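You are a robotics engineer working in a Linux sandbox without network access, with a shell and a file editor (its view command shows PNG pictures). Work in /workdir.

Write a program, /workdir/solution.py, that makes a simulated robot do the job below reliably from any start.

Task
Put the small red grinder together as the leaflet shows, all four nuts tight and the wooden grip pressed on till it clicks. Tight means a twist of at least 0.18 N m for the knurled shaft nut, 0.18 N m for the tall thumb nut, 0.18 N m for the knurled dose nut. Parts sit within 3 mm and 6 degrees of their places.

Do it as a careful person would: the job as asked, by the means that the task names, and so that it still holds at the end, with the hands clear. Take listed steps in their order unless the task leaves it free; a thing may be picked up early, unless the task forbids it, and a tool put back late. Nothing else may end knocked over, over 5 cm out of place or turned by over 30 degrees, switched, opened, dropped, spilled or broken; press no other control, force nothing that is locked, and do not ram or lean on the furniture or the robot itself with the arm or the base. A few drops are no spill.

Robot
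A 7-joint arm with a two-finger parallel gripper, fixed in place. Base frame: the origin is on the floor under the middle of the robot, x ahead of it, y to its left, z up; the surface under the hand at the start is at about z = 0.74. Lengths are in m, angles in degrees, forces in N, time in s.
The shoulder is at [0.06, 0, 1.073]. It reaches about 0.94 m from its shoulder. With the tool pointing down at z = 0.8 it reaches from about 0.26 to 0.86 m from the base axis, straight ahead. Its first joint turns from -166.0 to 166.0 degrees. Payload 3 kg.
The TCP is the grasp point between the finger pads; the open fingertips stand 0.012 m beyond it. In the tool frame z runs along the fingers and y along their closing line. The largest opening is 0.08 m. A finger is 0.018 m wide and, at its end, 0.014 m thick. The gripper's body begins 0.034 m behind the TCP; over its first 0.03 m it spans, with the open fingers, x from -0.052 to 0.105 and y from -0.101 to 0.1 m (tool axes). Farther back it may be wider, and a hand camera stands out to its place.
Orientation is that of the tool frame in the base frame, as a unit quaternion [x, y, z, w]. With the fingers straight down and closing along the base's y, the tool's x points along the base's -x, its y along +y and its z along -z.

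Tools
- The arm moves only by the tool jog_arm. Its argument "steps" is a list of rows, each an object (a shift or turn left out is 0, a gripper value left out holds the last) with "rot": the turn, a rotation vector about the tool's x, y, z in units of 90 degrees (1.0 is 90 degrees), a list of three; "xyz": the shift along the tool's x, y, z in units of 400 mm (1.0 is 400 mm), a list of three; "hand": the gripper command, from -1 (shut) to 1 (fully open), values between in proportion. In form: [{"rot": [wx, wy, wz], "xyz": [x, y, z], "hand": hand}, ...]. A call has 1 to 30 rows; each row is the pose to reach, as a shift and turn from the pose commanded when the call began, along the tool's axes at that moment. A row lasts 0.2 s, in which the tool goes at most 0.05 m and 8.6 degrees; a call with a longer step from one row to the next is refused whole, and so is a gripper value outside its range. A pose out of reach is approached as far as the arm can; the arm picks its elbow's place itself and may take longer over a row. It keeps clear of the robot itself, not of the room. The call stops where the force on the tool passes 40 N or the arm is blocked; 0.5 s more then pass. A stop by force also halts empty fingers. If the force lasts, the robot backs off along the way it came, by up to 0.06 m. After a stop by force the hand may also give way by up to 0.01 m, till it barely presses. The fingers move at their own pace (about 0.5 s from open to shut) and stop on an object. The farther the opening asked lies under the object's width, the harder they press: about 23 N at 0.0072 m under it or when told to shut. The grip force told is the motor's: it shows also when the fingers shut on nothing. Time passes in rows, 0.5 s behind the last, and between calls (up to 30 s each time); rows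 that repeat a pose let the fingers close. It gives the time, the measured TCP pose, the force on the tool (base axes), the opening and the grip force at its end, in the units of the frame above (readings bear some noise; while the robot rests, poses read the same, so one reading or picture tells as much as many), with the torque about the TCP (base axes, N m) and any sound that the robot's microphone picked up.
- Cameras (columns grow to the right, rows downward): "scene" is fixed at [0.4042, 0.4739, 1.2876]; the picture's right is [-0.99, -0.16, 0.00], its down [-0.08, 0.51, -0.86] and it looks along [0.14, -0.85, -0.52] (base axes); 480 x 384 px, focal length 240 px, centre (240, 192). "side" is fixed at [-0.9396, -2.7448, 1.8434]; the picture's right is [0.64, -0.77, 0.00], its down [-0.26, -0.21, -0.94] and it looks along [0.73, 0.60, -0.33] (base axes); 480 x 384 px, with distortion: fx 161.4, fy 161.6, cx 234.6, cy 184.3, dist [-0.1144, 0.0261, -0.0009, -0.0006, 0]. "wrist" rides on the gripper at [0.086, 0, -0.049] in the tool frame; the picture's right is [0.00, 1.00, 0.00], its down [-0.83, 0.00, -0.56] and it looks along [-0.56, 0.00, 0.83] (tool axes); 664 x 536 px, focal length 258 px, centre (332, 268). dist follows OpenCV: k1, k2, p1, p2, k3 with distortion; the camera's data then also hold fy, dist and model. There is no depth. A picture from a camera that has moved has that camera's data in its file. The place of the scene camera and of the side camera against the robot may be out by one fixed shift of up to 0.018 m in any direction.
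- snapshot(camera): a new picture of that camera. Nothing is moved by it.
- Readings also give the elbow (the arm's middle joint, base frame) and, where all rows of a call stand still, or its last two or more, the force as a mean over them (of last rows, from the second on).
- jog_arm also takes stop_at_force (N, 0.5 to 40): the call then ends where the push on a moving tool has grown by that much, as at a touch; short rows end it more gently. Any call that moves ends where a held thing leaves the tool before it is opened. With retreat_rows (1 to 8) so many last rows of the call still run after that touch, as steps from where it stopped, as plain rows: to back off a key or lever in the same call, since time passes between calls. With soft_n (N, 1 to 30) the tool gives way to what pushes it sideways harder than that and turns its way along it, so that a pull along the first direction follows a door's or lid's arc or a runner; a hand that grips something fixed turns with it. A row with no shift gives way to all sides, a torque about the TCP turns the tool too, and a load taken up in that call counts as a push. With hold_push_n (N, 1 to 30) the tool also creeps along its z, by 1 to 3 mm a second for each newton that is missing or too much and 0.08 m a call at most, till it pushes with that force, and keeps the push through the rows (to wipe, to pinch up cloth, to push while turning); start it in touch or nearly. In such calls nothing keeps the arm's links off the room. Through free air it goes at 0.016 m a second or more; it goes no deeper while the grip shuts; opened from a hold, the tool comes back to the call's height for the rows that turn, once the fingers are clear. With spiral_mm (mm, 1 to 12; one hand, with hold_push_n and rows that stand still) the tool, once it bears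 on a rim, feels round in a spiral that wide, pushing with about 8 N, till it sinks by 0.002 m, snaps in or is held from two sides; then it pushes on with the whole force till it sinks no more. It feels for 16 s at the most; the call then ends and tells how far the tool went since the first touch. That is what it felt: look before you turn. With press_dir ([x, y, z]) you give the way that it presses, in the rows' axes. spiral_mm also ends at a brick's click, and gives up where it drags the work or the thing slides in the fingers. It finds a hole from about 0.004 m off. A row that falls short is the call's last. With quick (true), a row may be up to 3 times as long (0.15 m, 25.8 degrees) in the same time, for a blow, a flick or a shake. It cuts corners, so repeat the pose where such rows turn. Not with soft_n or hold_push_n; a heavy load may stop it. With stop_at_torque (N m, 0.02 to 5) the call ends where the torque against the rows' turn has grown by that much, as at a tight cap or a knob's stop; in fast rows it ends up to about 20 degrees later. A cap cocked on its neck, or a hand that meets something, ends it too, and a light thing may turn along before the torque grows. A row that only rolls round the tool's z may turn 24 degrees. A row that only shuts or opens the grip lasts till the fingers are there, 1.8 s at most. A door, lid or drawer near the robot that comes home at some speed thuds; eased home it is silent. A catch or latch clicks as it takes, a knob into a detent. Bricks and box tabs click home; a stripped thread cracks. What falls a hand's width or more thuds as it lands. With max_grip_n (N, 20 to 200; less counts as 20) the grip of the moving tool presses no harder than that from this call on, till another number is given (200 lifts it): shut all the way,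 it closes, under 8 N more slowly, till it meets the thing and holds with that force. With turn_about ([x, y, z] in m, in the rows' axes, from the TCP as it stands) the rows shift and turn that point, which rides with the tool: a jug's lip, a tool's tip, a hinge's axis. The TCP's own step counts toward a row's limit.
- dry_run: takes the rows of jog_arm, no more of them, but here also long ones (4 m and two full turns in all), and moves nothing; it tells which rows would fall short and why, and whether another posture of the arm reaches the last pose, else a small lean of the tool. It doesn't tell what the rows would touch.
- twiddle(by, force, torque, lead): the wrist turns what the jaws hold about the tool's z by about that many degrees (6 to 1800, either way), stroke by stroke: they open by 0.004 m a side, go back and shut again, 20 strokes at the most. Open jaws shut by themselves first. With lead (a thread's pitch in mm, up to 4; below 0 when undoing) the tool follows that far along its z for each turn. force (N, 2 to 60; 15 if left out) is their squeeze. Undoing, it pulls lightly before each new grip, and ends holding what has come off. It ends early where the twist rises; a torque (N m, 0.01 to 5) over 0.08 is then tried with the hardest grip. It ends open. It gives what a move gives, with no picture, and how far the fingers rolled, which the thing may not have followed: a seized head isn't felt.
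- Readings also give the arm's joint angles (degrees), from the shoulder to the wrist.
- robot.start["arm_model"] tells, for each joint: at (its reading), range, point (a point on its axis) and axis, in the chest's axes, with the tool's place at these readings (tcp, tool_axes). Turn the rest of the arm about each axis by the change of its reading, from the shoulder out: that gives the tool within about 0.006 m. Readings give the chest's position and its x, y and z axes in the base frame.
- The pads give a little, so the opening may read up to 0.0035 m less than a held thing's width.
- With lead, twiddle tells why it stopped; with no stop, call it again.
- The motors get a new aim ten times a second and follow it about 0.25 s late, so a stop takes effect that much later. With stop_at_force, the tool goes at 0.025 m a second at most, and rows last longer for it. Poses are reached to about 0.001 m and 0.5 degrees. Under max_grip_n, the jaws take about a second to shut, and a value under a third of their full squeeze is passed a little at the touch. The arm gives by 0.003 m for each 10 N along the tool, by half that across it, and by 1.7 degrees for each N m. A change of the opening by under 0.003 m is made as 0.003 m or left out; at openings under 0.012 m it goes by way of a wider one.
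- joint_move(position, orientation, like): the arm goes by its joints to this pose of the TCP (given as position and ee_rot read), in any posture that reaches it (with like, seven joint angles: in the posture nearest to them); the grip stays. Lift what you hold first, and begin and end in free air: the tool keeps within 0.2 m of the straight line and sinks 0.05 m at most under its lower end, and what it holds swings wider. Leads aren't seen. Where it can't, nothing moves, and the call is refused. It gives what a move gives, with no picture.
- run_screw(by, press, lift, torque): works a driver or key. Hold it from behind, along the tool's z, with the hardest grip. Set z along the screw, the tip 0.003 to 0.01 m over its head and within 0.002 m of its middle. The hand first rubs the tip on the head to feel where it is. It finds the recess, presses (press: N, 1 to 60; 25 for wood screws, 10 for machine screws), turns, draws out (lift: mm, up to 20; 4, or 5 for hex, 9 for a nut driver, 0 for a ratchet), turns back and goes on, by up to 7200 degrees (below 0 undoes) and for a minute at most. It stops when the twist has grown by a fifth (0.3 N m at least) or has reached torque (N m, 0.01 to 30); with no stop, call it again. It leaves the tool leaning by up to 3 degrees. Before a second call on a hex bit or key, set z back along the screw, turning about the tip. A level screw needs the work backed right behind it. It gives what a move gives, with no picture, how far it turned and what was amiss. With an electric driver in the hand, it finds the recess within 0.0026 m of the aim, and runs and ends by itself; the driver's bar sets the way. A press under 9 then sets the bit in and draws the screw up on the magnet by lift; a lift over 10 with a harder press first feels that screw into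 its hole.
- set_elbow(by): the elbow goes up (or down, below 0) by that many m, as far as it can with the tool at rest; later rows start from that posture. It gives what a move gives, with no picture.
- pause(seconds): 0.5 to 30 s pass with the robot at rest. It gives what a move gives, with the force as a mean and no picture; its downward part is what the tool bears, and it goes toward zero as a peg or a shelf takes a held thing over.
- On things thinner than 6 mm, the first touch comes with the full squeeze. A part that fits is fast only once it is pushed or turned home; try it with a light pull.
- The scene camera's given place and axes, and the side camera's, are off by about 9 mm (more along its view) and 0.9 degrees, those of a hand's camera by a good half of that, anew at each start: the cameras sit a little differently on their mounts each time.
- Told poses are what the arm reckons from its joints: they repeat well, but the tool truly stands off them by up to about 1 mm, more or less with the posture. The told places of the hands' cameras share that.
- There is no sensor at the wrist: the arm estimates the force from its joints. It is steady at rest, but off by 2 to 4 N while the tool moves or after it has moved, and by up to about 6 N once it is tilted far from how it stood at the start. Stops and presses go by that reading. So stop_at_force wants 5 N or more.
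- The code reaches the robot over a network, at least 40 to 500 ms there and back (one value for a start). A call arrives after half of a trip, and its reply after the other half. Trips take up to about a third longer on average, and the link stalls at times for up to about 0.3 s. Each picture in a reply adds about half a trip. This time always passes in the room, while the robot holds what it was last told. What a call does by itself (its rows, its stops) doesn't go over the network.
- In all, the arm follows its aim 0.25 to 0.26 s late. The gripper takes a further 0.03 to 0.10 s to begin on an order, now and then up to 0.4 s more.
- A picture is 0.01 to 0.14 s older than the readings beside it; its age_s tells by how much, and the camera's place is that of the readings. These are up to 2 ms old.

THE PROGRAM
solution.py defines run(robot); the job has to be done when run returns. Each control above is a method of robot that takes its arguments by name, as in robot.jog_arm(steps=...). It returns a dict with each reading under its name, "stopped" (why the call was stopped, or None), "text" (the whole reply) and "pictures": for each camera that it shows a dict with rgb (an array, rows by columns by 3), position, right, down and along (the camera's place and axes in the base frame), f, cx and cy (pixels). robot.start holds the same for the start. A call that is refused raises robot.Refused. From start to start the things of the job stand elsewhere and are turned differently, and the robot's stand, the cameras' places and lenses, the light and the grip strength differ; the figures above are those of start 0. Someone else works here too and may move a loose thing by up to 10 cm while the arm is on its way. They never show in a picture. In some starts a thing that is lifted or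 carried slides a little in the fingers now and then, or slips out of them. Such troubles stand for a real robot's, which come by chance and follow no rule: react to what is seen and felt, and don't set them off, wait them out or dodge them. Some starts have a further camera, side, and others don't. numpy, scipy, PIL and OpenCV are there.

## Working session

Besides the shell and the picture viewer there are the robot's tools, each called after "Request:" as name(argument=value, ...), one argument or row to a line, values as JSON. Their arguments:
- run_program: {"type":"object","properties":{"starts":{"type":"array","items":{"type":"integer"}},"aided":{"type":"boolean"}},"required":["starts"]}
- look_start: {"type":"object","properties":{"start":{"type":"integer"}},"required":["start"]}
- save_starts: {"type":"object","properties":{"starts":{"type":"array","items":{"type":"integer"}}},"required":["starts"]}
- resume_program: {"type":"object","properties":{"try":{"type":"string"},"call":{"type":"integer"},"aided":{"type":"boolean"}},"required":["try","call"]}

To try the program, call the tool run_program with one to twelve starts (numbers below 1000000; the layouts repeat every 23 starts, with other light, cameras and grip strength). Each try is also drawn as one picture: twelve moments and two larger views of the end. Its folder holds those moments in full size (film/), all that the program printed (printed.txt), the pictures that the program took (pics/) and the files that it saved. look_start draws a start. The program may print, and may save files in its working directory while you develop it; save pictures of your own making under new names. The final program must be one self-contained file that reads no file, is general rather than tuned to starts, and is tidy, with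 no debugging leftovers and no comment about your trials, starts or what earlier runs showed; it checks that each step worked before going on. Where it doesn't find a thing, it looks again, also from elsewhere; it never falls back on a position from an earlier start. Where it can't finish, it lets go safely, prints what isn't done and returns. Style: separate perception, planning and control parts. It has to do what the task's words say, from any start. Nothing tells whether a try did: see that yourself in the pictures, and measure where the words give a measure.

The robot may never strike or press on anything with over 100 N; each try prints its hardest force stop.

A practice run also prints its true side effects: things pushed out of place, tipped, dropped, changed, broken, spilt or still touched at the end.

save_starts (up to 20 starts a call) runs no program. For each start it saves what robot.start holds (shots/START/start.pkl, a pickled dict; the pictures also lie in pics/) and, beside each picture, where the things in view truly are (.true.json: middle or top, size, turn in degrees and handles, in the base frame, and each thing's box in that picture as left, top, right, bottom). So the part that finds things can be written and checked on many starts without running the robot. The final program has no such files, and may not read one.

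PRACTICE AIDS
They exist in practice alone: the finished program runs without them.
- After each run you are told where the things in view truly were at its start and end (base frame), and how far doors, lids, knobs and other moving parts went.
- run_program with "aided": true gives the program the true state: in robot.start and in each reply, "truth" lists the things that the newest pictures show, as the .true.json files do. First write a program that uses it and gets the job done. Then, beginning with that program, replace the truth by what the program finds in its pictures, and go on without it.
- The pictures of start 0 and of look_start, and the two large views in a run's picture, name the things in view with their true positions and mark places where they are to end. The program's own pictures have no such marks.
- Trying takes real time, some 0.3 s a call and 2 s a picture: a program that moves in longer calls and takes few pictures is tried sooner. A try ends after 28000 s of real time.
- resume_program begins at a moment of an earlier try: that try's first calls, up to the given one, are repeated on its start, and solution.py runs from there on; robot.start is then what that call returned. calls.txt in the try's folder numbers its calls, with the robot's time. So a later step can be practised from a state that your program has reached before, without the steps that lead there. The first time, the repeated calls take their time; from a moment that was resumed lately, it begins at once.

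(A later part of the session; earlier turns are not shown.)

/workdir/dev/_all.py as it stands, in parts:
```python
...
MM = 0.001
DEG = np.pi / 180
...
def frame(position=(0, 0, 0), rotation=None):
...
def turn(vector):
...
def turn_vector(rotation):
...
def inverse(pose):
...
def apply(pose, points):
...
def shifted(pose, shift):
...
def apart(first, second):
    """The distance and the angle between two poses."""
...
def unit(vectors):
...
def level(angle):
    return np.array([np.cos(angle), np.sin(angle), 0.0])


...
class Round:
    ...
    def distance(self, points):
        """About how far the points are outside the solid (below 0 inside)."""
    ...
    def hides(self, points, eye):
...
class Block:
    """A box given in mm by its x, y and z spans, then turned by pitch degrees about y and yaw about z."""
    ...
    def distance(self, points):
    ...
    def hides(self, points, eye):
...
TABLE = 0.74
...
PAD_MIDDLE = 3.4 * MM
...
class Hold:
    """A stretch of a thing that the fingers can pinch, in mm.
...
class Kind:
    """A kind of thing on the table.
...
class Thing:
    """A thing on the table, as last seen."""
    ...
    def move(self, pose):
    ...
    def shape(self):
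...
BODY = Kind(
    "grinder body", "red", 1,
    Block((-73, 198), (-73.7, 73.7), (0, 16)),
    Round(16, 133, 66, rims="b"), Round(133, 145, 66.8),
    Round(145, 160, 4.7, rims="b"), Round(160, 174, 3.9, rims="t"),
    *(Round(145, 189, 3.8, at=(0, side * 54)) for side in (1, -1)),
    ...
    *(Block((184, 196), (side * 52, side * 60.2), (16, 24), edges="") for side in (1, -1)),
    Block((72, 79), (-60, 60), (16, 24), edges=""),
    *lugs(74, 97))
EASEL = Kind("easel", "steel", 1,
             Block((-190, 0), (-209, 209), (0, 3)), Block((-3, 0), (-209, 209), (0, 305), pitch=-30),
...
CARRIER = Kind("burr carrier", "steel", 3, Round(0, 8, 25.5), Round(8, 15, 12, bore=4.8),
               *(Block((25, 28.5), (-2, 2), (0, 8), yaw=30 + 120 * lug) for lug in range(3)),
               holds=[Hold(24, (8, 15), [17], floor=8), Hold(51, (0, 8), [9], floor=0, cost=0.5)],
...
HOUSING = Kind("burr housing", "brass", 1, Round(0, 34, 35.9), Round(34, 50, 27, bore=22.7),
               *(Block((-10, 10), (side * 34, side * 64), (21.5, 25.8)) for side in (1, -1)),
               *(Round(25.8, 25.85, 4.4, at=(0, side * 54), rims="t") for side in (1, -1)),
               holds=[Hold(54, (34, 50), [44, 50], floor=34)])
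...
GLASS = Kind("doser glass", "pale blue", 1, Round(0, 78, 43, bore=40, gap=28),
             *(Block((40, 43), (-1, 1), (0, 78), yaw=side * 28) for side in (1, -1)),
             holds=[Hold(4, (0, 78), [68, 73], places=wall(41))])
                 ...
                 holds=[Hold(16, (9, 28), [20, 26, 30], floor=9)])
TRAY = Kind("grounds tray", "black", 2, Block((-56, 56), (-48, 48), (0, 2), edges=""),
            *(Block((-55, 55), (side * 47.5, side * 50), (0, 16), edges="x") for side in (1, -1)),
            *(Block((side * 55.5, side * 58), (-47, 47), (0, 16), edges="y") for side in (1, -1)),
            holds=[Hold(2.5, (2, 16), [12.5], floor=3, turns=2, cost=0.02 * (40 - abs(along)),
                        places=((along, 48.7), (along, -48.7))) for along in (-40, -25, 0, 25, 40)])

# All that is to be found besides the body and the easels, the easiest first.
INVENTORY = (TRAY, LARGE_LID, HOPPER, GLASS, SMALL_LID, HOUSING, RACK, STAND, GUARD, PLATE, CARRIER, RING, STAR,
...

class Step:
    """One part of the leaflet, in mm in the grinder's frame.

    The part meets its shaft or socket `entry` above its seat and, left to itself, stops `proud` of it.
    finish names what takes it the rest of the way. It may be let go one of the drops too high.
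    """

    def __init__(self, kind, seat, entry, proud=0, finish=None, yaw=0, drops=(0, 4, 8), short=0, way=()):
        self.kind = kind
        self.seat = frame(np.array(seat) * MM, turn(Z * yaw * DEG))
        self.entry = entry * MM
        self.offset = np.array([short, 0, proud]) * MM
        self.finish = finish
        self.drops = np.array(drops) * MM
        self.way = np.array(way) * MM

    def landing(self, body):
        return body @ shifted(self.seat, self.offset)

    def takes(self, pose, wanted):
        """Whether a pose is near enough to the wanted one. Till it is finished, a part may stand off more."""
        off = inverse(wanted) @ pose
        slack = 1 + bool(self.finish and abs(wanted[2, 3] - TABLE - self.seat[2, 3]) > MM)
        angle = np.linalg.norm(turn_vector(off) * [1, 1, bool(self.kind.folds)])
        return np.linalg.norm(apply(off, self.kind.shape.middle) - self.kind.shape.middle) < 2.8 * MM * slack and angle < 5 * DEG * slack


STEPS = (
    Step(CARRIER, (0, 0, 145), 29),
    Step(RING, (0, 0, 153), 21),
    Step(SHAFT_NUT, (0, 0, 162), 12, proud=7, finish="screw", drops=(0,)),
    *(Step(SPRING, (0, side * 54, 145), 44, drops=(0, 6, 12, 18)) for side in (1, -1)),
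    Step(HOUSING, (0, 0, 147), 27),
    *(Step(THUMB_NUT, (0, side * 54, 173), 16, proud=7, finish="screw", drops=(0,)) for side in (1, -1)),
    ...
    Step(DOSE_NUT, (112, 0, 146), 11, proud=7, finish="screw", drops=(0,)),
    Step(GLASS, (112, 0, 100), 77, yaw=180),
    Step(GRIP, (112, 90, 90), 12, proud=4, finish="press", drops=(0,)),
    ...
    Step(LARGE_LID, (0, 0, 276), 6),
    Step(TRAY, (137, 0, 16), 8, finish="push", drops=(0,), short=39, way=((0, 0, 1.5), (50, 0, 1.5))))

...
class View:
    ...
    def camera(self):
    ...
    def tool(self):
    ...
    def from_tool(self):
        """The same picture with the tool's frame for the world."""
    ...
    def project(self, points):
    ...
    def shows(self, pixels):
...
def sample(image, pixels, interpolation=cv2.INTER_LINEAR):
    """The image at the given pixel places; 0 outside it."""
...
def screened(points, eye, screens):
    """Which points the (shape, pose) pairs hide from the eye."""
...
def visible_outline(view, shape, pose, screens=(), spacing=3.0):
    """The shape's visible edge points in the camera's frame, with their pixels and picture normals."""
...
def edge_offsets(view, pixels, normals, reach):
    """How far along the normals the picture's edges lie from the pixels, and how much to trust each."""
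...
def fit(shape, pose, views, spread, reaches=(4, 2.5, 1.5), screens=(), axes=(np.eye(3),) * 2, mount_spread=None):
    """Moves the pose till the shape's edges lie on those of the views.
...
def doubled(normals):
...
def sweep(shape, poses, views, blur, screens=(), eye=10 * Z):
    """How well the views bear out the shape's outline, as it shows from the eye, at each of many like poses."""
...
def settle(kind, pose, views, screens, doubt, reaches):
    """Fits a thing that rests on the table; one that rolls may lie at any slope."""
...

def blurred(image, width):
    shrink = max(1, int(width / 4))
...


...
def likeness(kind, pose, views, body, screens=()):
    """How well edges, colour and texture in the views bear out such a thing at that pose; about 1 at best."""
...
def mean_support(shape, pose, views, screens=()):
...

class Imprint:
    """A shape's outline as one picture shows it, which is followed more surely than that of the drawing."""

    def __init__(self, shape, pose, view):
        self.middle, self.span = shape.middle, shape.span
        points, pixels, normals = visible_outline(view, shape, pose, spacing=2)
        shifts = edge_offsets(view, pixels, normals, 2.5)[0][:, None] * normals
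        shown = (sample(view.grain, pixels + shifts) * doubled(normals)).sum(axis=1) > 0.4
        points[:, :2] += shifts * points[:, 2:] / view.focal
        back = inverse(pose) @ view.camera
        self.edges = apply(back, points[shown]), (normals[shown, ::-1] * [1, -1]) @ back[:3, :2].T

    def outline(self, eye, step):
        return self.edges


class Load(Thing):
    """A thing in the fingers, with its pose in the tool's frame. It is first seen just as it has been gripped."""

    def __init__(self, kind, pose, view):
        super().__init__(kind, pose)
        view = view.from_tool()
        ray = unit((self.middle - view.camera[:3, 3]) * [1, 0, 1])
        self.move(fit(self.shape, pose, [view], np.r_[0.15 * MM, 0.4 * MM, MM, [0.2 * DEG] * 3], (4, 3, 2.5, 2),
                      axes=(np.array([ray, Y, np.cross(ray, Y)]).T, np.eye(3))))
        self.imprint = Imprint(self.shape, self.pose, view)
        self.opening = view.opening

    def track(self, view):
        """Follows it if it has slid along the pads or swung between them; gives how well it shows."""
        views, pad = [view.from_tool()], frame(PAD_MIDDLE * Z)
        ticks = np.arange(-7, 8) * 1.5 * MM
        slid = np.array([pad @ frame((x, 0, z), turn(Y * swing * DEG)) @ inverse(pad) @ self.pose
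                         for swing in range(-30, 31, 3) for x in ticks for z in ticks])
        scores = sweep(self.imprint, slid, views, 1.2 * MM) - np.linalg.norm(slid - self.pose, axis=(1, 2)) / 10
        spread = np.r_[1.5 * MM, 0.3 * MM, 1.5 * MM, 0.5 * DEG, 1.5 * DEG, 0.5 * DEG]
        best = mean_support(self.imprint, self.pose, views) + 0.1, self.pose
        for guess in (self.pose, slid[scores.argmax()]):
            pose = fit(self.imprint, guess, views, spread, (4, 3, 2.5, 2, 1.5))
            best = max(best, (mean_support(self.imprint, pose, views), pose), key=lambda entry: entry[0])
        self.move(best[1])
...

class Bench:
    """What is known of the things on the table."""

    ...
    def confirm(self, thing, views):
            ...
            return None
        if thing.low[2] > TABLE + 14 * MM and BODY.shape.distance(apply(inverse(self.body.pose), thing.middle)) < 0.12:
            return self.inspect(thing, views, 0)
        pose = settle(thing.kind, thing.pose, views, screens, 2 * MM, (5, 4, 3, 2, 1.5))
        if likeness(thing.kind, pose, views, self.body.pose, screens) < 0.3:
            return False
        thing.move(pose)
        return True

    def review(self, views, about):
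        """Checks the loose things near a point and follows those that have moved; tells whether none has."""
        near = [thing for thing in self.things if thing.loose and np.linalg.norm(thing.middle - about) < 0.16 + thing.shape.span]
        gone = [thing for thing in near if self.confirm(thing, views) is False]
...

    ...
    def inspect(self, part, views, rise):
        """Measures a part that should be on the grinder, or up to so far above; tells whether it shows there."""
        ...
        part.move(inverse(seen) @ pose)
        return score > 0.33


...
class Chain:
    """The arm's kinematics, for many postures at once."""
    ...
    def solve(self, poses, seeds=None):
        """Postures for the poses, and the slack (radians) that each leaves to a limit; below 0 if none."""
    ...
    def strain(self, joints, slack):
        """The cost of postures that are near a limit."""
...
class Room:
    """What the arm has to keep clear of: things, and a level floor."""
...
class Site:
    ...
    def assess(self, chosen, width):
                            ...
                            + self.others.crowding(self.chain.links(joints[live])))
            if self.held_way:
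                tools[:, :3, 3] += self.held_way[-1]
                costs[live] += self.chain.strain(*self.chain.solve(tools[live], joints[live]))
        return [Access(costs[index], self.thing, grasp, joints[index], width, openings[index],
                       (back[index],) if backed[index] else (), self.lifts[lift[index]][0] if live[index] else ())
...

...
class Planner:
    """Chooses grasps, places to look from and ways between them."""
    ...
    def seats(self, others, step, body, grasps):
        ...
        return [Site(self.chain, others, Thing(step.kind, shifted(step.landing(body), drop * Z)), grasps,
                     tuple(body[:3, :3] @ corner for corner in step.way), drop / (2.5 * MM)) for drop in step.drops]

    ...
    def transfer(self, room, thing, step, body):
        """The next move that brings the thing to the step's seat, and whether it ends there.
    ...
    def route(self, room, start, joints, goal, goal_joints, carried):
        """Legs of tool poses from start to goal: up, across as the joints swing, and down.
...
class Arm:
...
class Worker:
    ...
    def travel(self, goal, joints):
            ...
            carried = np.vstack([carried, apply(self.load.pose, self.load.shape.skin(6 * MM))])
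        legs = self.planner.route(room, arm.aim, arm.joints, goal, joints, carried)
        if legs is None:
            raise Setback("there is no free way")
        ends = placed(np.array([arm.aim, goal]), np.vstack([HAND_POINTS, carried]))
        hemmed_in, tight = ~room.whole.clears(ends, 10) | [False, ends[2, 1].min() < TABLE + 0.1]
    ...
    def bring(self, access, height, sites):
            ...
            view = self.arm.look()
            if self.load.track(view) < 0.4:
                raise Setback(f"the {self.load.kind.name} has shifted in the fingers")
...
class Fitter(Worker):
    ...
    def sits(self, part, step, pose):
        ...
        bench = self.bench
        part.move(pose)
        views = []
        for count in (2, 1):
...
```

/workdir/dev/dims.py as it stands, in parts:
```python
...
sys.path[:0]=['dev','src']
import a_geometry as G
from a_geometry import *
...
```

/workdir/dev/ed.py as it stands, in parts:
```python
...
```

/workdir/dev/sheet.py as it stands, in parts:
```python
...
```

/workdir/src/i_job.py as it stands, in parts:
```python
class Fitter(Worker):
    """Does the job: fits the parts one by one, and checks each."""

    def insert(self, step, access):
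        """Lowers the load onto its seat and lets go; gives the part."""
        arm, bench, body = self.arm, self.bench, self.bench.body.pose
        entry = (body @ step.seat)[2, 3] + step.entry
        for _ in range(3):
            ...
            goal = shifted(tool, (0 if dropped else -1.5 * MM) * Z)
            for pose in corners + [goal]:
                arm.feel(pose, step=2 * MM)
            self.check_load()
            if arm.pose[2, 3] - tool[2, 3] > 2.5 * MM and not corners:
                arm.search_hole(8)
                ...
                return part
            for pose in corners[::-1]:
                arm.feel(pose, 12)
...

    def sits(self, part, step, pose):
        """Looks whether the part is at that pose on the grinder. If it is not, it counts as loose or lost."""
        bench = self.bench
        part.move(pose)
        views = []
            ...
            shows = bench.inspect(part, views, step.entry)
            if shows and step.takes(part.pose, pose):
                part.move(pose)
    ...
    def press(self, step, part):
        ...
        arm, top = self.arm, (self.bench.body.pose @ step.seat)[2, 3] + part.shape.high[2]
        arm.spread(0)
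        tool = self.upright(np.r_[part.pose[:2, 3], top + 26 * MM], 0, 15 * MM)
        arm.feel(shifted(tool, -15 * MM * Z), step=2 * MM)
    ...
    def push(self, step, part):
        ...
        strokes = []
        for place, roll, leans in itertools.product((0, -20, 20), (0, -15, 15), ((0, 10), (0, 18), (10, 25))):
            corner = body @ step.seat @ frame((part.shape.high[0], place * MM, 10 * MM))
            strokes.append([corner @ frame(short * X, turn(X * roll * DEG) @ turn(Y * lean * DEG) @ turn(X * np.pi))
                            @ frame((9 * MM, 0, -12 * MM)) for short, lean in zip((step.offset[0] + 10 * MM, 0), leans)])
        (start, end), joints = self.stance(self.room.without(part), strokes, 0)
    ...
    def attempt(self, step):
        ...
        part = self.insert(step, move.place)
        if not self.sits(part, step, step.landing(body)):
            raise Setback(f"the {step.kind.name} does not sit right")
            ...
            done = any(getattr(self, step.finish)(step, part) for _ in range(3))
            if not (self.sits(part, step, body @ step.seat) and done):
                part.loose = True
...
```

View /workdir/v/a.png

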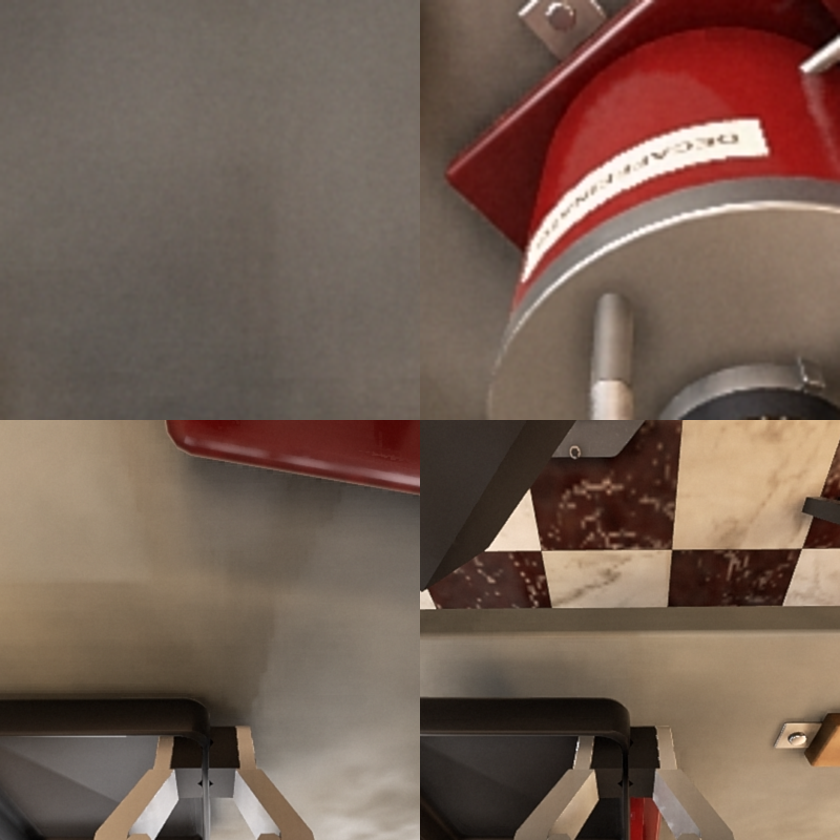

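```bash
cd /workdir && cat > dev/t.py <<'E'
from lib import *
ims=[]
for run,ns,box in (('014_start1',(205,210),(272,230,392,350)),):
    r=Run(run)
    for n in ns:
        v=r.view(n); ims.append(crop(v.rgb,(272,330,392,450),420/(box[2]-box[0])))
sheet([Image.fromarray(np.array(i)) for i in ims],2,'v/a.png')
E
python3 dev/t.py; grep -c ' grip ' runs/014_start*/log.txt runs/01[0-3]*/log.txt
```

```text
runs/014_start0/log.txt:18
runs/014_start1/log.txt:33
runs/014_start2/log.txt:28
runs/014_start3/log.txt:36
runs/014_start4/log.txt:14
runs/014_start5/log.txt:16
runs/014_start6/log.txt:17
runs/014_start7/log.txt:16
runs/010_start11/log.txt:8
runs/011_start11/log.txt:1
runs/012_start11/log.txt:8
runs/013_start11/log.txt:1
```

View /workdir/v/a.png

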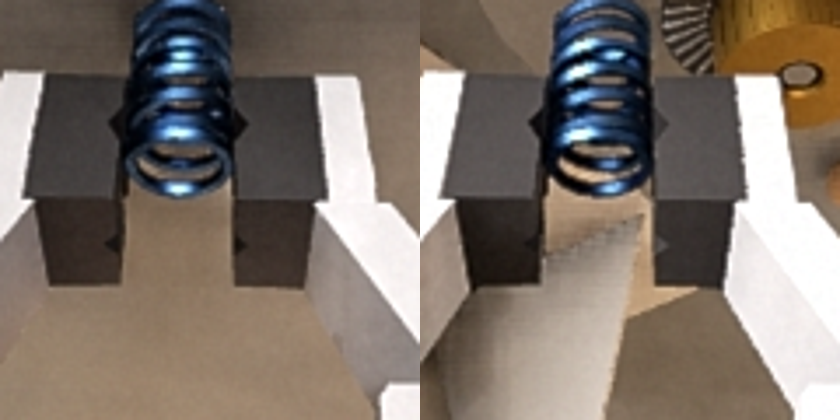

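```bash
cd /workdir && cat > dev/t_track.py <<'E'
from truth import *
import re
NAME={K.name:n for n,K in KN.items()}
def cases(runs):
    for run in runs:
        r=Run(run); last=None; cur=None
        for line in open(f'runs/{run}/log.txt'):
            m=re.match(r'  #(\d+) snap',line)
            if m: last=int(m[1])
            m=re.match(r' grip (.*) s-?\d',line)
            if m:
                if cur: yield cur
                cur=None; v=r.view(last); c=[t for t in v.truth or [] if t['name']==NAME[m[1]] and np.linalg.norm(t['centre']-v.tool[:3,3])<0.09 and t.get('tilt',0)<4]
                if c:
                    t=min(c,key=lambda t:np.linalg.norm(t['centre']-v.tool[:3,3])); K,P=tpose(t)
                    if K is not GLASS: P=frame(np.array(t['centre'])-P[:3,:3]@(K.shape.middle*Z),P[:3,:3])
                    cur=(run,r,K,inverse(v.tool)@P,last,[])
            if line.startswith(' track') and cur: cur[5].append(last)
        if cur: yield cur
if __name__=='__main__':
    rng=np.random.default_rng(0); rows=[]
    for run,r,K,P,n,ns in cases(sys.argv[1:] or [f'014_start{k}' for k in range(8)]):
        if not ns: continue
        v=r.view(n); L=Load(K,P,v); P0=L.pose; w=r.view(ns[0]); s=L.track(w); P1=L.pose
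        def d(a,b): return (apply(b,K.shape.middle)-apply(a,K.shape.middle))*1000, turn_vector(b@inverse(a))/DEG
        errs=[]
        for sl in ((0,0,2),(0,0,5),(3,0,0),(2,0,3)):
            L.move(shifted(P1,-np.array(sl)*MM)); L.track(w); e=d(P1,L.pose)[0]; errs.append(f'{e[0]:4.1f},{e[2]:4.1f}')
            rows.append(np.linalg.norm(e))
        dd,rr=d(P0,P1)
        flag=s<0.6 or np.linalg.norm(dd)>0.8 or np.linalg.norm(rr)>1.5 or max(rows[-4:])>1.5
        if flag: print(run[-6:],n,f'{K.name:12s} n{len(L.imprint.edges[0]):4d} s{s:.2f}',dd.round(1),rr.round(1),' | '.join(errs))
    rows=np.array(rows).reshape(-1,4); print(len(rows),'median',np.median(rows,axis=0),'>1.5',(rows>1.5).mean(axis=0))
E
python3 - <<'E'
import sys; sys.path.insert(0,'dev')
from ed import *
sub('b_kit','yaw=30 + 120 * lug','yaw=120 * lug')
E
time python3 dev/t_track.py 2>&1 | tail -60
```

```text
start1 205 spring       n  70 s0.60 [-1.7 -0.1  2. ] [ 0.1 -4.4  0. ] -1.4, 1.1 | -1.4, 1.1 | -0.3, 0.4 | -1.8, 1.4
start1 882 grounds tray n 265 s0.75 [-0.3  0.2  1. ] [ 0.8  0.  -0. ]  0.0,-0.0 |  0.0,-0.0 |  0.0,-0.0 | -0.0, 0.0
start2 700 hopper       n 131 s0.67 [0. 0. 0.] [0. 0. 0.] -1.5, 0.5 | -1.5, 0.5 | -0.1, 0.3 | -0.5, 0.4
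start2 811 grounds tray n 275 s0.65 [-0.3  0.1  0.4] [-0.9 -0.2  0.4] -2.2, 0.0 | -3.1, 0.8 | -3.0, 0.0 | -0.0, 0.0
start2 903 grounds tray n 262 s0.72 [0.5 0.6 0. ] [-0.5  0.   0.1]  0.3,-0.1 |  0.3,-0.1 |  0.2,-0.1 |  0.2,-0.1
start3 246 spring       n  93 s0.73 [0. 0. 0.] [0. 0. 0.] -2.5, 1.5 | -2.5, 1.5 | -2.0, 1.2 | -2.9, 1.8
start3 441 doser star   n 436 s0.34 [0. 0. 0.] [0. 0. 0.] -4.0, 2.3 | -3.8, 2.1 | -3.9, 2.2 | -4.0, 2.3
start3 846 hopper       n 110 s0.66 [-0.5 -0.1  0.5] [ 0.2 -0.1 -0. ] -1.5, 0.5 | -1.5, 0.5 | -0.0,-0.0 | -0.0,-0.0
start3 942 grounds tray n 226 s0.66 [-2.1 -0.1  1.5] [-0.3  0.2  0.3] -0.9, 0.1 | -0.9, 0.1 | -1.1, 0.2 | -0.9, 0.1
start4 69 burr carrier n 136 s0.44 [0. 0. 0.] [0. 0. 0.]  0.0,-2.0 | -1.5,-0.5 | -1.2, 0.7 | -1.2,-0.8
start4 119 burr ring    n 192 s0.65 [0. 0. 0.] [0. 0. 0.] -2.1, 2.4 | -2.1, 2.4 | -1.4, 1.9 | -2.3, 2.5
start4 229 spring       n  82 s0.72 [0. 0. 0.] [0. 0. 0.] -3.6, 3.8 | -2.7, 3.0 | -6.0, 6.0 | -3.0, 3.2
start4 580 burr housing n 480 s0.79 [-0.2  0.   0.2] [ 0.1  0.1 -1.7]  0.0,-0.0 |  0.0,-0.0 |  0.0,-0.0 |  0.0,-0.0
start5 178 spring       n  82 s0.79 [0. 0. 0.] [0. 0. 0.]  3.9,-2.4 |  3.9,-2.4 |  4.4,-2.4 |  3.6,-2.2
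start6 238 spring       n  74 s0.71 [0. 0. 0.] [0. 0. 0.]  0.0,-2.0 | -4.5, 2.9 | -8.5, 7.5 | -10.7, 8.5
start6 274 spring       n  65 s0.62 [0. 0. 0.] [0. 0. 0.]  0.0,-2.0 |  2.3,-1.8 | -3.0, 0.0 |  1.7,-1.3
start7 185 spring       n  81 s0.64 [0. 0. 0.] [0. 0. 0.]  0.0,-2.0 | -4.1, 2.5 | -3.0, 0.0 | -4.5, 2.7
87 median [0.212 0.207 0.21  0.185] >1.5 [0.149 0.149 0.103 0.103]
real	1m2.599s
user	0m58.695s
sys	0m4.953s
```

```bash
cd /workdir && python3 - <<'E'
import sys; sys.path.insert(0,'dev')
from ed import *
cut('d_know','class Imprint:','class Bench:','''class Imprint:
    """The edges that one picture shows of a thing, which are followed more surely than those of its drawing."""

    def __init__(self, kind, pose, view):
        shape, back = kind.shape, inverse(pose) @ view.camera
        self.middle, self.span = shape.middle, shape.span
        found = [(*visible_outline(view, shape, pose, spacing=2), 2.5, 0.4)]
        if kind is not GLASS:
            skin = shape.skin(max(shape.span / 24, 0.7 * MM))
            points = apply(inverse(back), skin[~shape.hides(skin, back[:3, 3])])
            pixels = view.pixels(points)
            grain = sample(view.grain, pixels)
            marks = np.flatnonzero(view.shows(pixels) & (np.linalg.norm(grain, axis=1) > 0.7))
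            marks = marks[::1 + len(marks) // 400]
            normals = level(np.arctan2(grain[marks, 1], grain[marks, 0]) / 2)[:2].T
            found.append((points[marks], pixels[marks], normals, 1.0, 0.75))
        edges = []
        for points, pixels, normals, reach, least in found:
            shifts = edge_offsets(view, pixels, normals, reach)[0][:, None] * normals
            shown = (sample(view.grain, pixels + shifts) * doubled(normals)).sum(axis=1) > least
            points[:, :2] += shifts * points[:, 2:] / view.focal
            edges.append((apply(back, points[shown]), (normals[shown, ::-1] * [1, -1]) @ back[:3, :2].T))
        self.edges = tuple(map(np.vstack, zip(*edges)))

    def outline(self, eye, step):
        return self.edges


class Load(Thing):
    """A thing in the fingers, with its pose in the tool's frame. It is first seen just as it has been gripped."""

    def __init__(self, kind, pose, view):
        super().__init__(kind, pose)
        views = [view.from_tool()]
        ray = unit((self.middle - views[0].camera[:3, 3]) * [1, 0, 1])
        spread = np.r_[0.15 * MM, 0.4 * MM, MM, 0.2 * DEG, 0.2 * DEG, 2 * DEG * bool(kind.folds)]
        self.move(fit(self.shape, self.spun(self.shape, views), views, spread, (4, 3, 2.5, 2),
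                      axes=(np.array([ray, Y, np.cross(ray, Y)]).T, pose[:3, :3])))
        self.imprint = Imprint(kind, self.pose, views[0])
        self.opening = view.opening

    def spun(self, shape, views):
        """Its pose, turned about its own axis as far as the views show."""
        spins = np.arange(-18, 19, 1.5) * DEG if self.kind.folds else np.zeros(1)
        poses = np.array([self.pose @ frame(rotation=turn(Z * spin)) for spin in spins])
        return poses[np.argmax(sweep(shape, poses, views, 0.8 * MM, eye=views[0].camera[:3, 3]) - np.abs(spins) / 10)]

    def track(self, view):
        """Follows it if it has slid along the pads or turned between them; gives how well it shows."""
        views, pad = [view.from_tool()], frame(PAD_MIDDLE * Z)
        slides = np.array(list(itertools.product(np.arange(-6, 7, 1.5) * MM, np.arange(-10, 11) * MM, np.arange(-30, 31, 3) * DEG)))
        slid = np.array([pad @ frame((x, 0, z), turn(Y * swing)) for x, z, swing in slides]) @ inverse(pad) @ self.pose
        scores = sweep(self.imprint, slid, views, 0.8 * MM) - np.abs(slides) @ [10, 3, 0.2]
        spread = np.r_[MM, 0.3 * MM, 1.5 * MM, 0.5 * DEG, 1.5 * DEG, (2 if self.kind.folds else 0.5) * DEG]
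        best = mean_support(self.imprint, self.pose, views) + 0.08, self.pose
        for guess in (self.pose, self.spun(self.imprint, views), slid[scores.argmax()]):
            pose = fit(self.imprint, guess, views, spread, (2.5, 2, 1.5, 1.5), axes=(np.eye(3), np.c_[X, Y, guess[:3, 2]]))
            sideways = abs((apply(pose, self.shape.middle) - self.middle)[0])
            best = max(best, (mean_support(self.imprint, pose, views) - 20 * sideways, pose), key=lambda entry: entry[0])
        self.move(best[1])
        return best[0]


''')
sub('a_geometry','return np.array([np.cos(angle), np.sin(angle), 0.0])','return np.array([np.cos(angle), np.sin(angle), 0.0 * angle])')
E
time python3 dev/t_track.py 2>&1 | tail -60
```

```text
start1 205 spring       n 377 s0.55 [0. 0. 0.] [0. 0. 0.] -0.3, 0.1 | -0.3, 0.1 | -3.0, 0.0 | -2.6, 2.8
start1 636 doser glass  n 224 s0.77 [-0.  -0.3  0.2] [0.2 0.1 0. ]  0.0,-0.0 |  0.0,-0.0 | -1.6,-0.0 | -0.0,-0.0
start1 882 grounds tray n 445 s0.75 [-0.3  0.1  0.9] [ 0.8  0.  -0. ] -0.0,-0.0 | -0.0,-0.0 | -0.0,-0.0 | -0.0, 0.0
start2 811 grounds tray n 494 s0.62 [ 0.7  0.2 -0. ] [-1.1 -0.1 -0.4]  0.1,-0.0 |  0.1,-0.0 | -3.0, 0.0 |  0.1,-0.0
start2 903 grounds tray n 470 s0.74 [-0.2 -0.3  0.5] [-0.5 -0.   0.2]  0.1,-0.1 |  0.1,-0.1 | -3.0, 0.0 |  0.0,-0.1
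start3 246 spring       n 399 s0.67 [0. 0. 0.] [0. 0. 0.] -0.1, 0.1 | -0.1, 0.1 | -1.8, 1.1 | -1.3, 0.8
start3 441 doser star   n 763 s0.74 [ 0.3 -0.1  0.2] [ 2.3 -0.5 -6.6] -0.0, 0.0 | -0.0, 0.0 | -0.0, 0.0 |  0.0,-0.0
start3 523 dose plate   n  82 s0.55 [0. 0. 0.] [0. 0. 0.] -0.0, 0.1 | -0.0, 0.1 | -0.0, 0.1 | -0.1, 0.1
start3 942 grounds tray n 415 s0.62 [-3.1 -0.1  1.7] [-0.1  0.4  0.9] -0.1, 0.0 | -0.1, 0.0 | -0.1, 0.0 | -0.1, 0.1
start4 69 burr carrier n 296 s0.49 [0. 0. 0.] [0. 0. 0.] -0.6, 0.4 | -0.6, 0.4 | -0.9, 0.6 | -1.5, 1.0
start4 580 burr housing n 775 s0.80 [-0.2  0.1  0.3] [-0.2  0.1 -1.9]  0.0,-0.0 |  0.0,-0.0 |  0.0,-0.0 |  0.0,-0.0
start6 238 spring       n 393 s0.67 [0. 0. 0.] [0. 0. 0.] -0.1,-0.0 | -0.1,-0.0 | -4.0, 4.0 | -0.2, 0.1
start6 274 spring       n 308 s0.71 [0. 0. 0.] [0. 0. 0.] -0.5, 0.4 | -0.5, 0.4 | -2.8, 2.9 | -0.7, 0.6
87 median [0.113 0.113 0.148 0.143] >1.5 [0.    0.    0.08  0.023]
real	0m59.967s
user	0m54.814s
sys	0m7.326s
```

```bash
cd /workdir && cat > dev/t.py <<'E'
from truth import *
r=Run('014_start2'); ims=[]
for n in (785,788,833,836):
    v=r.view(n); t=[t for t in v.truth if t['name']=='grounds tray'][0]; print(t)
    K,P=tpose(t); b=around(v,t['centre'],110); ims.append(draw(v,[(K.shape,P)],2.3,b))
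sheet(ims,2,'v/a.png')
E
python3 dev/t.py | cut -c1-300
```

```text
{'name': 'grounds tray', 'centre': [0.345, 0.152, 0.748], 'size': [0.1, 0.116, 0.016], 'yaw': -127.0, 'tilt': 0, 'foot_top_z': [0.74, 0.756]}
{'name': 'grounds tray', 'centre': [0.345, 0.152, 0.748], 'size': [0.1, 0.116, 0.016], 'yaw': -127.0, 'tilt': 0, 'foot_top_z': [0.74, 0.756]}
{'name': 'grounds tray', 'centre': [0.23, 0.328, 0.764], 'size': [0.1, 0.116, 0.016], 'yaw': -45.0, 'tilt': 0, 'foot_top_z': [0.756, 0.772]}
{'name': 'grounds tray', 'centre': [0.23, 0.328, 0.764], 'size': [0.1, 0.116, 0.016], 'yaw': -45.0, 'tilt': 0, 'foot_top_z': [0.756, 0.772]}
```

View /workdir/v/a.png

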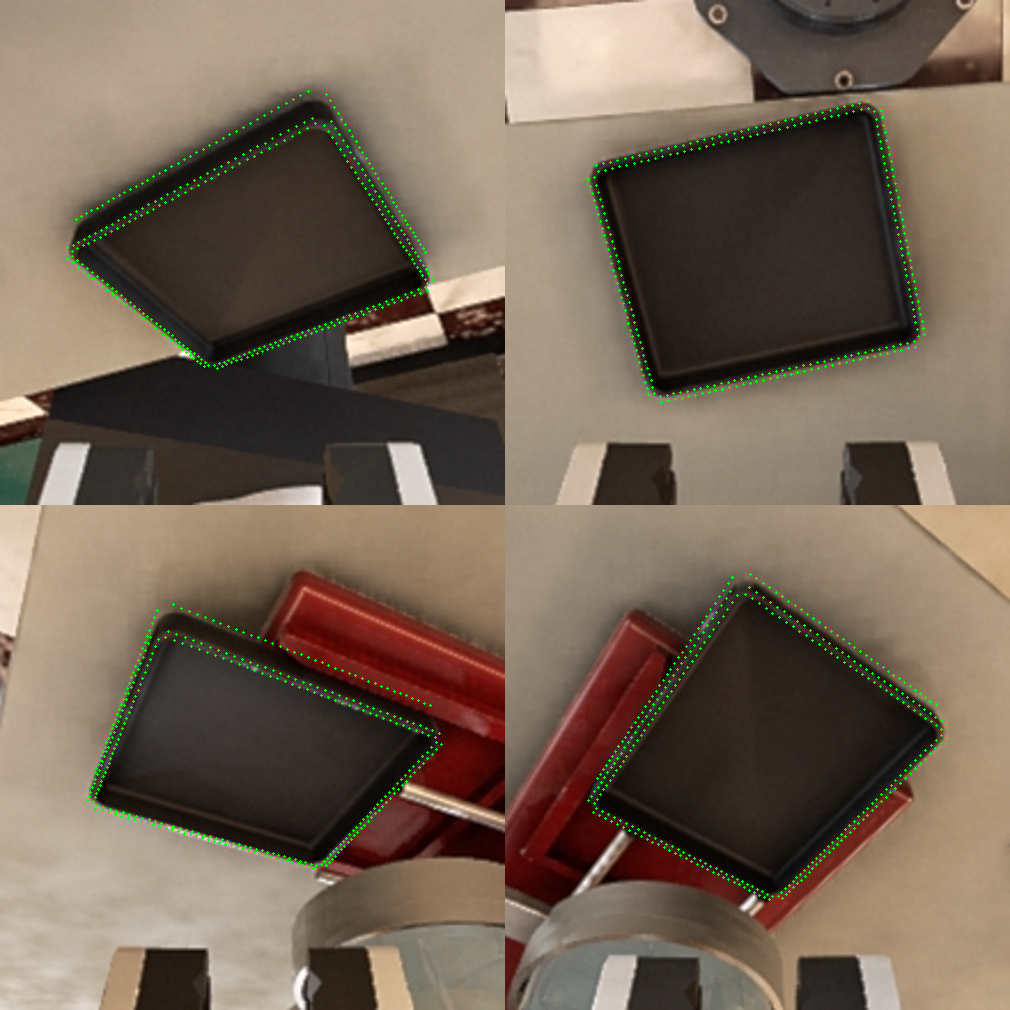

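```bash
cd /workdir && cat > dev/t.py <<'E'
from truth import *
import _all
def tray(w,l,z0,z1):
    return Kind("grounds tray", "black", 2, Block((-56, 56), (-48, 48), (0, 2), edges=""),
            *(Block((-54, 54), (side * near, side * w), (z0, z1), edges=e) for side in (1, -1) for near,e in ((47.5,""),(w-.1,"x"))),
            *(Block((side * near, side * l), (-46, 46), (z0, z1), edges=e) for side in (1, -1) for near,e in ((55.5,""),(l-.1,"y"))))
sets=[]
for run,nss in (('014_start2',[(785,788,792),(799,802,806),(833,836,839),(843,846,850),(890,893,898)]),('014_start1',None),('014_start3',None)):
    r=Run(run)
    if nss is None:
        n0=r.states[18]['n']; ns=[n for n in r.numbers if n>n0]; nss=[ns[:3],ns[-4:-2],ns[-2:]]
    for ns in nss:
        vs=[r.view(min(r.numbers,key=lambda m:abs(m-n))) for n in ns]; t=[t for v in vs for t in v.truth if t['name']=='grounds tray']
        if t: sets.append((vs,tpose(t[0])[1],r.body))
for name,K in (('old',TRAY),('a',tray(49.7,57.7,1,15.7)),('b',tray(50,58,1.5,16)),('c',tray(49.5,57.5,1.5,16)),('d',tray(49.7,57.7,2.5,15.5))):
    out=[]
    for vs,P,body in sets:
        sc=[(BODY.shape,body)]
        Q=fit(K.shape,P,vs,np.r_[[1.5*MM]*3,[2*DEG]*3],(5,4,3,2,1.5),sc); out.append(np.r_[(inverse(P)@Q)[:3,3]*1000,mean_support(K.shape,Q,vs,sc)])
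    out=np.array(out); print(name,out.mean(0).round(2),out.std(0).round(2))
E
python3 dev/t.py | cut -c1-300
```

```text
old [-0.05 -0.04 -0.09  0.7 ] [0.58 0.71 0.75 0.09]
a [ 0.39  0.06 -0.36  0.76] [0.56 0.64 0.62 0.1 ]
b [ 0.46  0.04 -0.92  0.76] [0.59 0.7  0.64 0.1 ]
c [ 0.3  -0.02 -0.49  0.77] [0.51 0.61 0.64 0.1 ]
d [ 0.34  0.07 -0.22  0.78] [0.5  0.63 0.65 0.1 ]
```

```bash
cd /workdir && python3 - <<'E'
import sys; sys.path.insert(0,'dev')
from ed import *
cut('b_kit','TRAY = Kind(','# All that is to be found','''TRAY = Kind("grounds tray", "black", 2, Block((-56, 56), (-48, 48), (0, 2.5), edges=""),
            *(Block((-54, 54), (side * inner, side * 49.7), (2.5, 15.6), edges=edges)
              for side in (1, -1) for inner, edges in ((47.5, ""), (49.6, "x"))),
            *(Block((side * inner, side * 57.7), (-46, 46), (2.5, 15.6), edges=edges)
              for side in (1, -1) for inner, edges in ((55.5, ""), (57.6, "y"))),
            holds=[Hold(2.5, (2, 16), [12.5], floor=4.5, turns=2, cost=0.02 * (40 - abs(along)),
                        places=((along, 48.7), (along, -48.7))) for along in (-40, -25, 0, 25, 40)])


''')
cut('b_kit','class Step:','STEPS = (','''class Step:
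    """One part of the leaflet, in mm in the grinder's frame.

    The part meets its shaft or socket `entry` above its seat. It comes straight down or by one of the ways (corners,
    counted from the end), and is left `proud` or `short` of its seat; finish names what takes it the rest of the way.
    It may be let go one of the drops too high. A keyed part has to face the right way; the others spin freely.
    """

    def __init__(self, kind, seat, entry, proud=0, short=0, finish=None, yaw=0, keyed=False, drops=(0, 4, 8), ways=((),)):
        self.kind = kind
        self.seat = frame(np.array(seat) * MM, turn(Z * yaw * DEG))
        self.entry = entry * MM
        self.offset = np.array([short, 0, proud]) * MM
        self.finish = finish
        self.keyed = keyed
        self.drops = np.array(drops) * MM
        self.ways = [np.array(way) * MM for way in ways]

    def landing(self, body):
        return body @ shifted(self.seat, self.offset)

    def takes(self, pose, wanted, finished, aligned):
        """Whether a pose is near enough to the wanted one. Till it is finished, a part may stand off more."""
        off, middle = inverse(wanted) @ pose, self.kind.shape.middle
        shift = (apply(off, middle) - middle) / (2.8 * MM + 0.4 * self.offset * (not finished))
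        angle = np.linalg.norm(turn_vector(off) * [1, 1, bool(self.kind.folds) and aligned])
        return np.linalg.norm(shift) < 1 and angle < (5 if finished else 9) * DEG


''')
sub('b_kit','Step(HOUSING, (0, 0, 147), 27)','Step(HOUSING, (0, 0, 147), 27, keyed=True)')
sub('b_kit','77, yaw=180)','77, yaw=180, keyed=True)')
sub('b_kit','''8, finish="push", drops=(0,), short=39, way=((0, 0, 1.5), (50, 0, 1.5))))''','''17, short=39, finish="push", keyed=True, drops=(0,),
         ways=[((0, 0, 1.5), (28, 0, 1.5), (28, 0, 17), (28, side * 104, 17)) for side in (1, -1)]))''')
sub('b_kit','''    Block((72, 79), (-60, 60), (16, 24), edges=""),
''','''    Block((72, 79), (-60, 60), (16, 24), edges=""),
    *(Block((58, 135), (side * 29, side * 35), (47, 53), edges="") for side in (1, -1)),
''')
sub('f_plan','''tuple(body[:3, :3] @ corner for corner in step.way), drop / (2.5 * MM)) for drop in step.drops]''','''tuple(body[:3, :3] @ corner for corner in way), drop / (2.5 * MM))
                for drop in step.drops for way in step.ways]''')
sub('f_plan','''            if self.held_way:
                tools[:, :3, 3] += self.held_way[-1]
                costs[live] += self.chain.strain(*self.chain.solve(tools[live], joints[live]))
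''','''            for corner in (self.held_way or ())[-2:]:
                costs[live] += self.chain.strain(*self.chain.solve(frame(corner) @ tools[live], joints[live])) / 2
''')
# arrow
sub('d_find','def blurred(image, width):','''def facing(pose, views, screens):
    """The housing's pose, turned by half a turn if the red arrow on its shoulder shows that it faces the other way."""
    votes = 0.0
    for view, side in itertools.product(views, (1, -1)):
        points = apply(pose, side * 31 * MM * level(np.radians([0, 22, -22])).T + 34.3 * MM * Z)
        pixels = view.project(points)
        if view.shows(pixels).all() and not screened(points, view.camera[:3, 3], [(HOUSING.shape, pose), *screens]).any():
            redness = np.log(sample(view.rgb, pixels) + 8.0) @ [1, -1, 0]
            votes += side * (redness[0] - redness[1:].max() - 0.19)
    return pose @ frame(rotation=turn(Z * np.pi * (votes < -0.1)))


def blurred(image, width):''')
cut('d_know','''        if thing.low[2] > TABLE + 14 * MM and BODY''','    def review(','''        if thing.low[2] > TABLE + 14 * MM and BODY.shape.distance(apply(inverse(self.body.pose), thing.middle)) < 0.12:
            there = self.inspect(thing, views, 0)
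        else:
            pose = settle(thing.kind, thing.pose, views, screens, 2 * MM, (5, 4, 3, 2, 1.5))
            there = bool(likeness(thing.kind, pose, views, self.body.pose, screens) >= 0.3)
            thing.move(pose if there else thing.pose)
        if there and thing.kind is HOUSING:
            thing.move(facing(thing.pose, views, screens))
        return there

''')
sub('d_know','return score > 0.33','return bool(score > 0.33)')
sub('h_hand','''        legs = self.planner.route(room, arm.aim, arm.joints, goal, joints, carried)
        if legs is None:
            raise Setback("there is no free way")
''','''        legs = (self.planner.route(room, arm.aim, arm.joints, goal, joints, carried)
                or self.planner.route(room, arm.aim, arm.chain.solve(arm.aim[None])[0][0], goal, joints, carried))
        if legs is None:
            self.leave((), min(arm.aim[2, 3] + 0.08, TABLE + 0.35))
            raise Setback("there is no free way")
''')
sub('h_hand','''            arm.spread(0)
            if not max(''','''            if arm.reading["stopped"]:
                arm.follow([[shifted(arm.aim, 0.7 * MM * Z)]])
            arm.spread(0)
            if not max(''')
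sub('h_hand','self.load.track(view) < 0.4','self.load.track(view) < 0.28')
cut('i_job','''            for pose in corners + [goal]:''','''            self.check_load()
            if arm.pose[2, 3] - tool[2, 3] > 2.5''','''            passed = list(itertools.takewhile(lambda pose: arm.feel(pose, step=2 * MM), corners + [goal]))
''')
sub('i_job','for pose in corners[::-1]:','for pose in passed[::-1]:')
sub('i_job','''    def sits(self, part, step, pose):
        """Looks whether the part is at that pose on the grinder. If it is not, it counts as loose or lost."""
        bench = self.bench
''','''    def sits(self, part, step, finished):
        """Looks whether the part is in its place on the grinder. If it is not, it counts as loose or lost.

        A part that spins freely is set straight only once.
        """
        bench, aligned = self.bench, step.keyed or step not in self.tried
        pose = bench.body.pose @ step.seat if finished else step.landing(bench.body.pose)
        self.tried.add(step)
''')
sub('i_job','step.takes(part.pose, pose)','step.takes(part.pose, pose, finished, aligned)')
sub('i_job','self.sits(part, step, step.landing(body))','self.sits(part, step, not step.finish)')
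sub('i_job','self.sits(part, step, body @ step.seat)','self.sits(part, step, True)')
sub('i_job','''fits the parts one by one, and checks each."""
''','''fits the parts one by one, and checks each."""

    def __init__(self, robot):
        super().__init__(robot)
        self.tried = set()
''')
sub('i_job','itertools.product((0, -20, 20), (0, -15, 15), ((0, 10), (0, 18), (10, 25)))','itertools.product((0, -20, 20), (0, -15, 15, -28, 28), ((0, 10), (0, 18), (10, 25)))')
sub('i_job','step.offset[0] + 10 * MM, 0)','part.short + 9 * MM, 0)')
E
sed -n '/def push/,/return home/p' src/i_job.py; cat dev/t_plan.py
```

```text
    def push(self, step, part):
        """Pushes the tray to the end of its rails with the shut fingers; tells whether it got there."""
        arm, body = self.arm, self.bench.body.pose
        strokes = []
        for place, roll, leans in itertools.product((0, -20, 20), (0, -15, 15, -28, 28), ((0, 10), (0, 18), (10, 25))):
            corner = body @ step.seat @ frame((part.shape.high[0], place * MM, 10 * MM))
            strokes.append([corner @ frame(short * X, turn(X * roll * DEG) @ turn(Y * lean * DEG) @ turn(X * np.pi))
                            @ frame((9 * MM, 0, -12 * MM)) for short, lean in zip((part.short + 9 * MM, 0), leans)])
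        (start, end), joints = self.stance(self.room.without(part), strokes, 0)
        arm.spread(0)
        self.travel(shifted(start, 25 * MM * Z), joints)
        if arm.feel(start):
            arm.feel(shifted(end, -8 * MM * body[:3, 0]), 8, 2 * MM)
        home = apart(arm.pose, end)[0] < 6 * MM
        self.leave([12 * MM * body[:3, 0]], part.high[2] + 20 * MM)
        return home
from t_comp import *
def desc(a,body):
    T=a.thing.pose@a.grasp; L=inverse(body)@T
    return f"c{a.cost:.1f} lean{np.degrees(np.arccos(-T[2,2])):.0f} o{(a.opening-a.width)*500:.0f}{'B' if a.open_way else ''}{'S' if a.held_way else ''}"
for k in map(int,sys.argv[1:] if __name__=="__main__" else []):
    d=pickle.load(open(f'runs/007_start{k}/shots.pkl','rb')); body=d['body']; F=found(k); P=Planner(Chain(d['start'])); out=[]
    for t in F:
        t.loose=bool(t.kind.holds)
    T0=time.time()
    for i,step in enumerate(STEPS):
        for th in F:
            if th.kind is step.kind and P.walled_in(Room(F),th,STEPS[:i],body):
                mv=P.aside(Room(F),th,all_grasps(th.kind)); out.append(f"early {th.kind.name}(aside): {mv and desc(mv.pick,body)} {time.time()-T0:.0f}s")
                if mv: th.move(th.kind.settled(mv.place.thing.pose))
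    for step in STEPS:
        for n in range(4):
            t0=time.time(); th=next(t for t in F if t.kind is step.kind and t.loose)
            mv,direct=P.transfer(Room(F),th,step,body)
            if mv is None: out.append(f"{step.kind.name}: NONE {time.time()-t0:.0f}s"); direct=True
            else: out.append(f"{mv.pick.thing.kind.name}{'' if direct else '(aside)'}: {mv.cost:.1f} [{desc(mv.pick,body)}|{desc(mv.place,body)} dz{(mv.place.thing.pose[2,3]-step.landing(body)[2,3])*1000*direct:.0f}] {time.time()-t0:.0f}s")
            if len(sys.argv)==2: print(out[-1],flush=True)
            if direct: th.move(body@step.seat); th.loose=False; break
            p=mv.place.thing; min(F,key=lambda t:np.linalg.norm(t.middle-mv.pick.thing.middle)).move(p.kind.settled(p.pose))
    if len(sys.argv)>2: print(k,f'{time.time()-T0:.0f}s',*[o for o in out if 'NONE' in o or 'aside' in o or float(o.split(': ')[1].split()[0])>9],sep='\n  ',flush=True)
```

```bash
cd /workdir && python3 - <<'E'
import sys; sys.path.insert(0,'dev')
from ed import *
sub('i_job','''        strokes = []
        for place, roll''','''        strokes, run_up = [], apart(part.pose, body @ step.seat)[0] + 9 * MM
        for place, roll''')
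sub('i_job','zip((part.short + 9 * MM, 0), leans)','zip((run_up, 0), leans)')
sub('i_job','''                part.move(pose)
                return True''','''                part.move(part.pose if step.finish == "push" and not finished else pose)
                return True''')
E
cat > dev/t.py <<'E'
from t_plan import *
for k in (0,2,6,9,10):
    d=pickle.load(open(f'runs/007_start{k}/shots.pkl','rb')); body=d['body']; F=[t for t in found(k) if not t.kind.holds or t.kind is TRAY]; P=Planner(Chain(d['start']))
    th=[t for t in F if t.kind is TRAY][0]; th.loose=True
    F+=[Thing(s.kind,body@s.seat) for s in STEPS[:-1]]
    t0=time.time(); mv,direct=P.transfer(Room(F),th,STEPS[-1],body); a=mv.place
    T=a.thing.pose@a.grasp; print(k,direct,f'{time.time()-t0:.1f}s',desc(mv.pick,body),desc(a,body),(inverse(body)@T)[:3,3]*1000,(body[:3,:3].T@a.held_way[-1])*1000,[np.degrees(P.chain.solve(shifted(T,c)[None],a.joints)[0][0]).round()[3] for c in a.held_way])
E
python3 dev/t.py
```

```text
0 True 0.8s c0.6 lean5 o7 c3.1 lean5 o7S [216.296 -48.7    35.039] [  28. -104.   17.] [np.float64(163.0), np.float64(167.0), np.float64(168.0), np.float64(156.0)]
2 True 0.6s c1.6 lean1 o7 c3.9 lean0 o7S [216.  -48.7  34.3] [  28. -104.   17.] [np.float64(162.0), np.float64(166.0), np.float64(167.0), np.float64(156.0)]
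6 True 0.2s c0.2 lean5 o7 c0.7 lean5 o7S [216.296 -48.7    35.039] [  28. -104.   17.] [np.float64(147.0), np.float64(152.0), np.float64(153.0), np.float64(148.0)]
9 True 0.5s c3.6 lean5 o7 c2.2 lean5 o7S [216.296 -48.7    35.039] [  28. -104.   17.] [np.float64(159.0), np.float64(161.0), np.float64(162.0), np.float64(145.0)]
10 True 0.2s c0.2 lean6 o7 c0.8 lean5 o7S [216.296  48.7    35.039] [ 28. 104.  17.] [np.float64(150.0), np.float64(155.0), np.float64(155.0), np.float64(147.0)]
```

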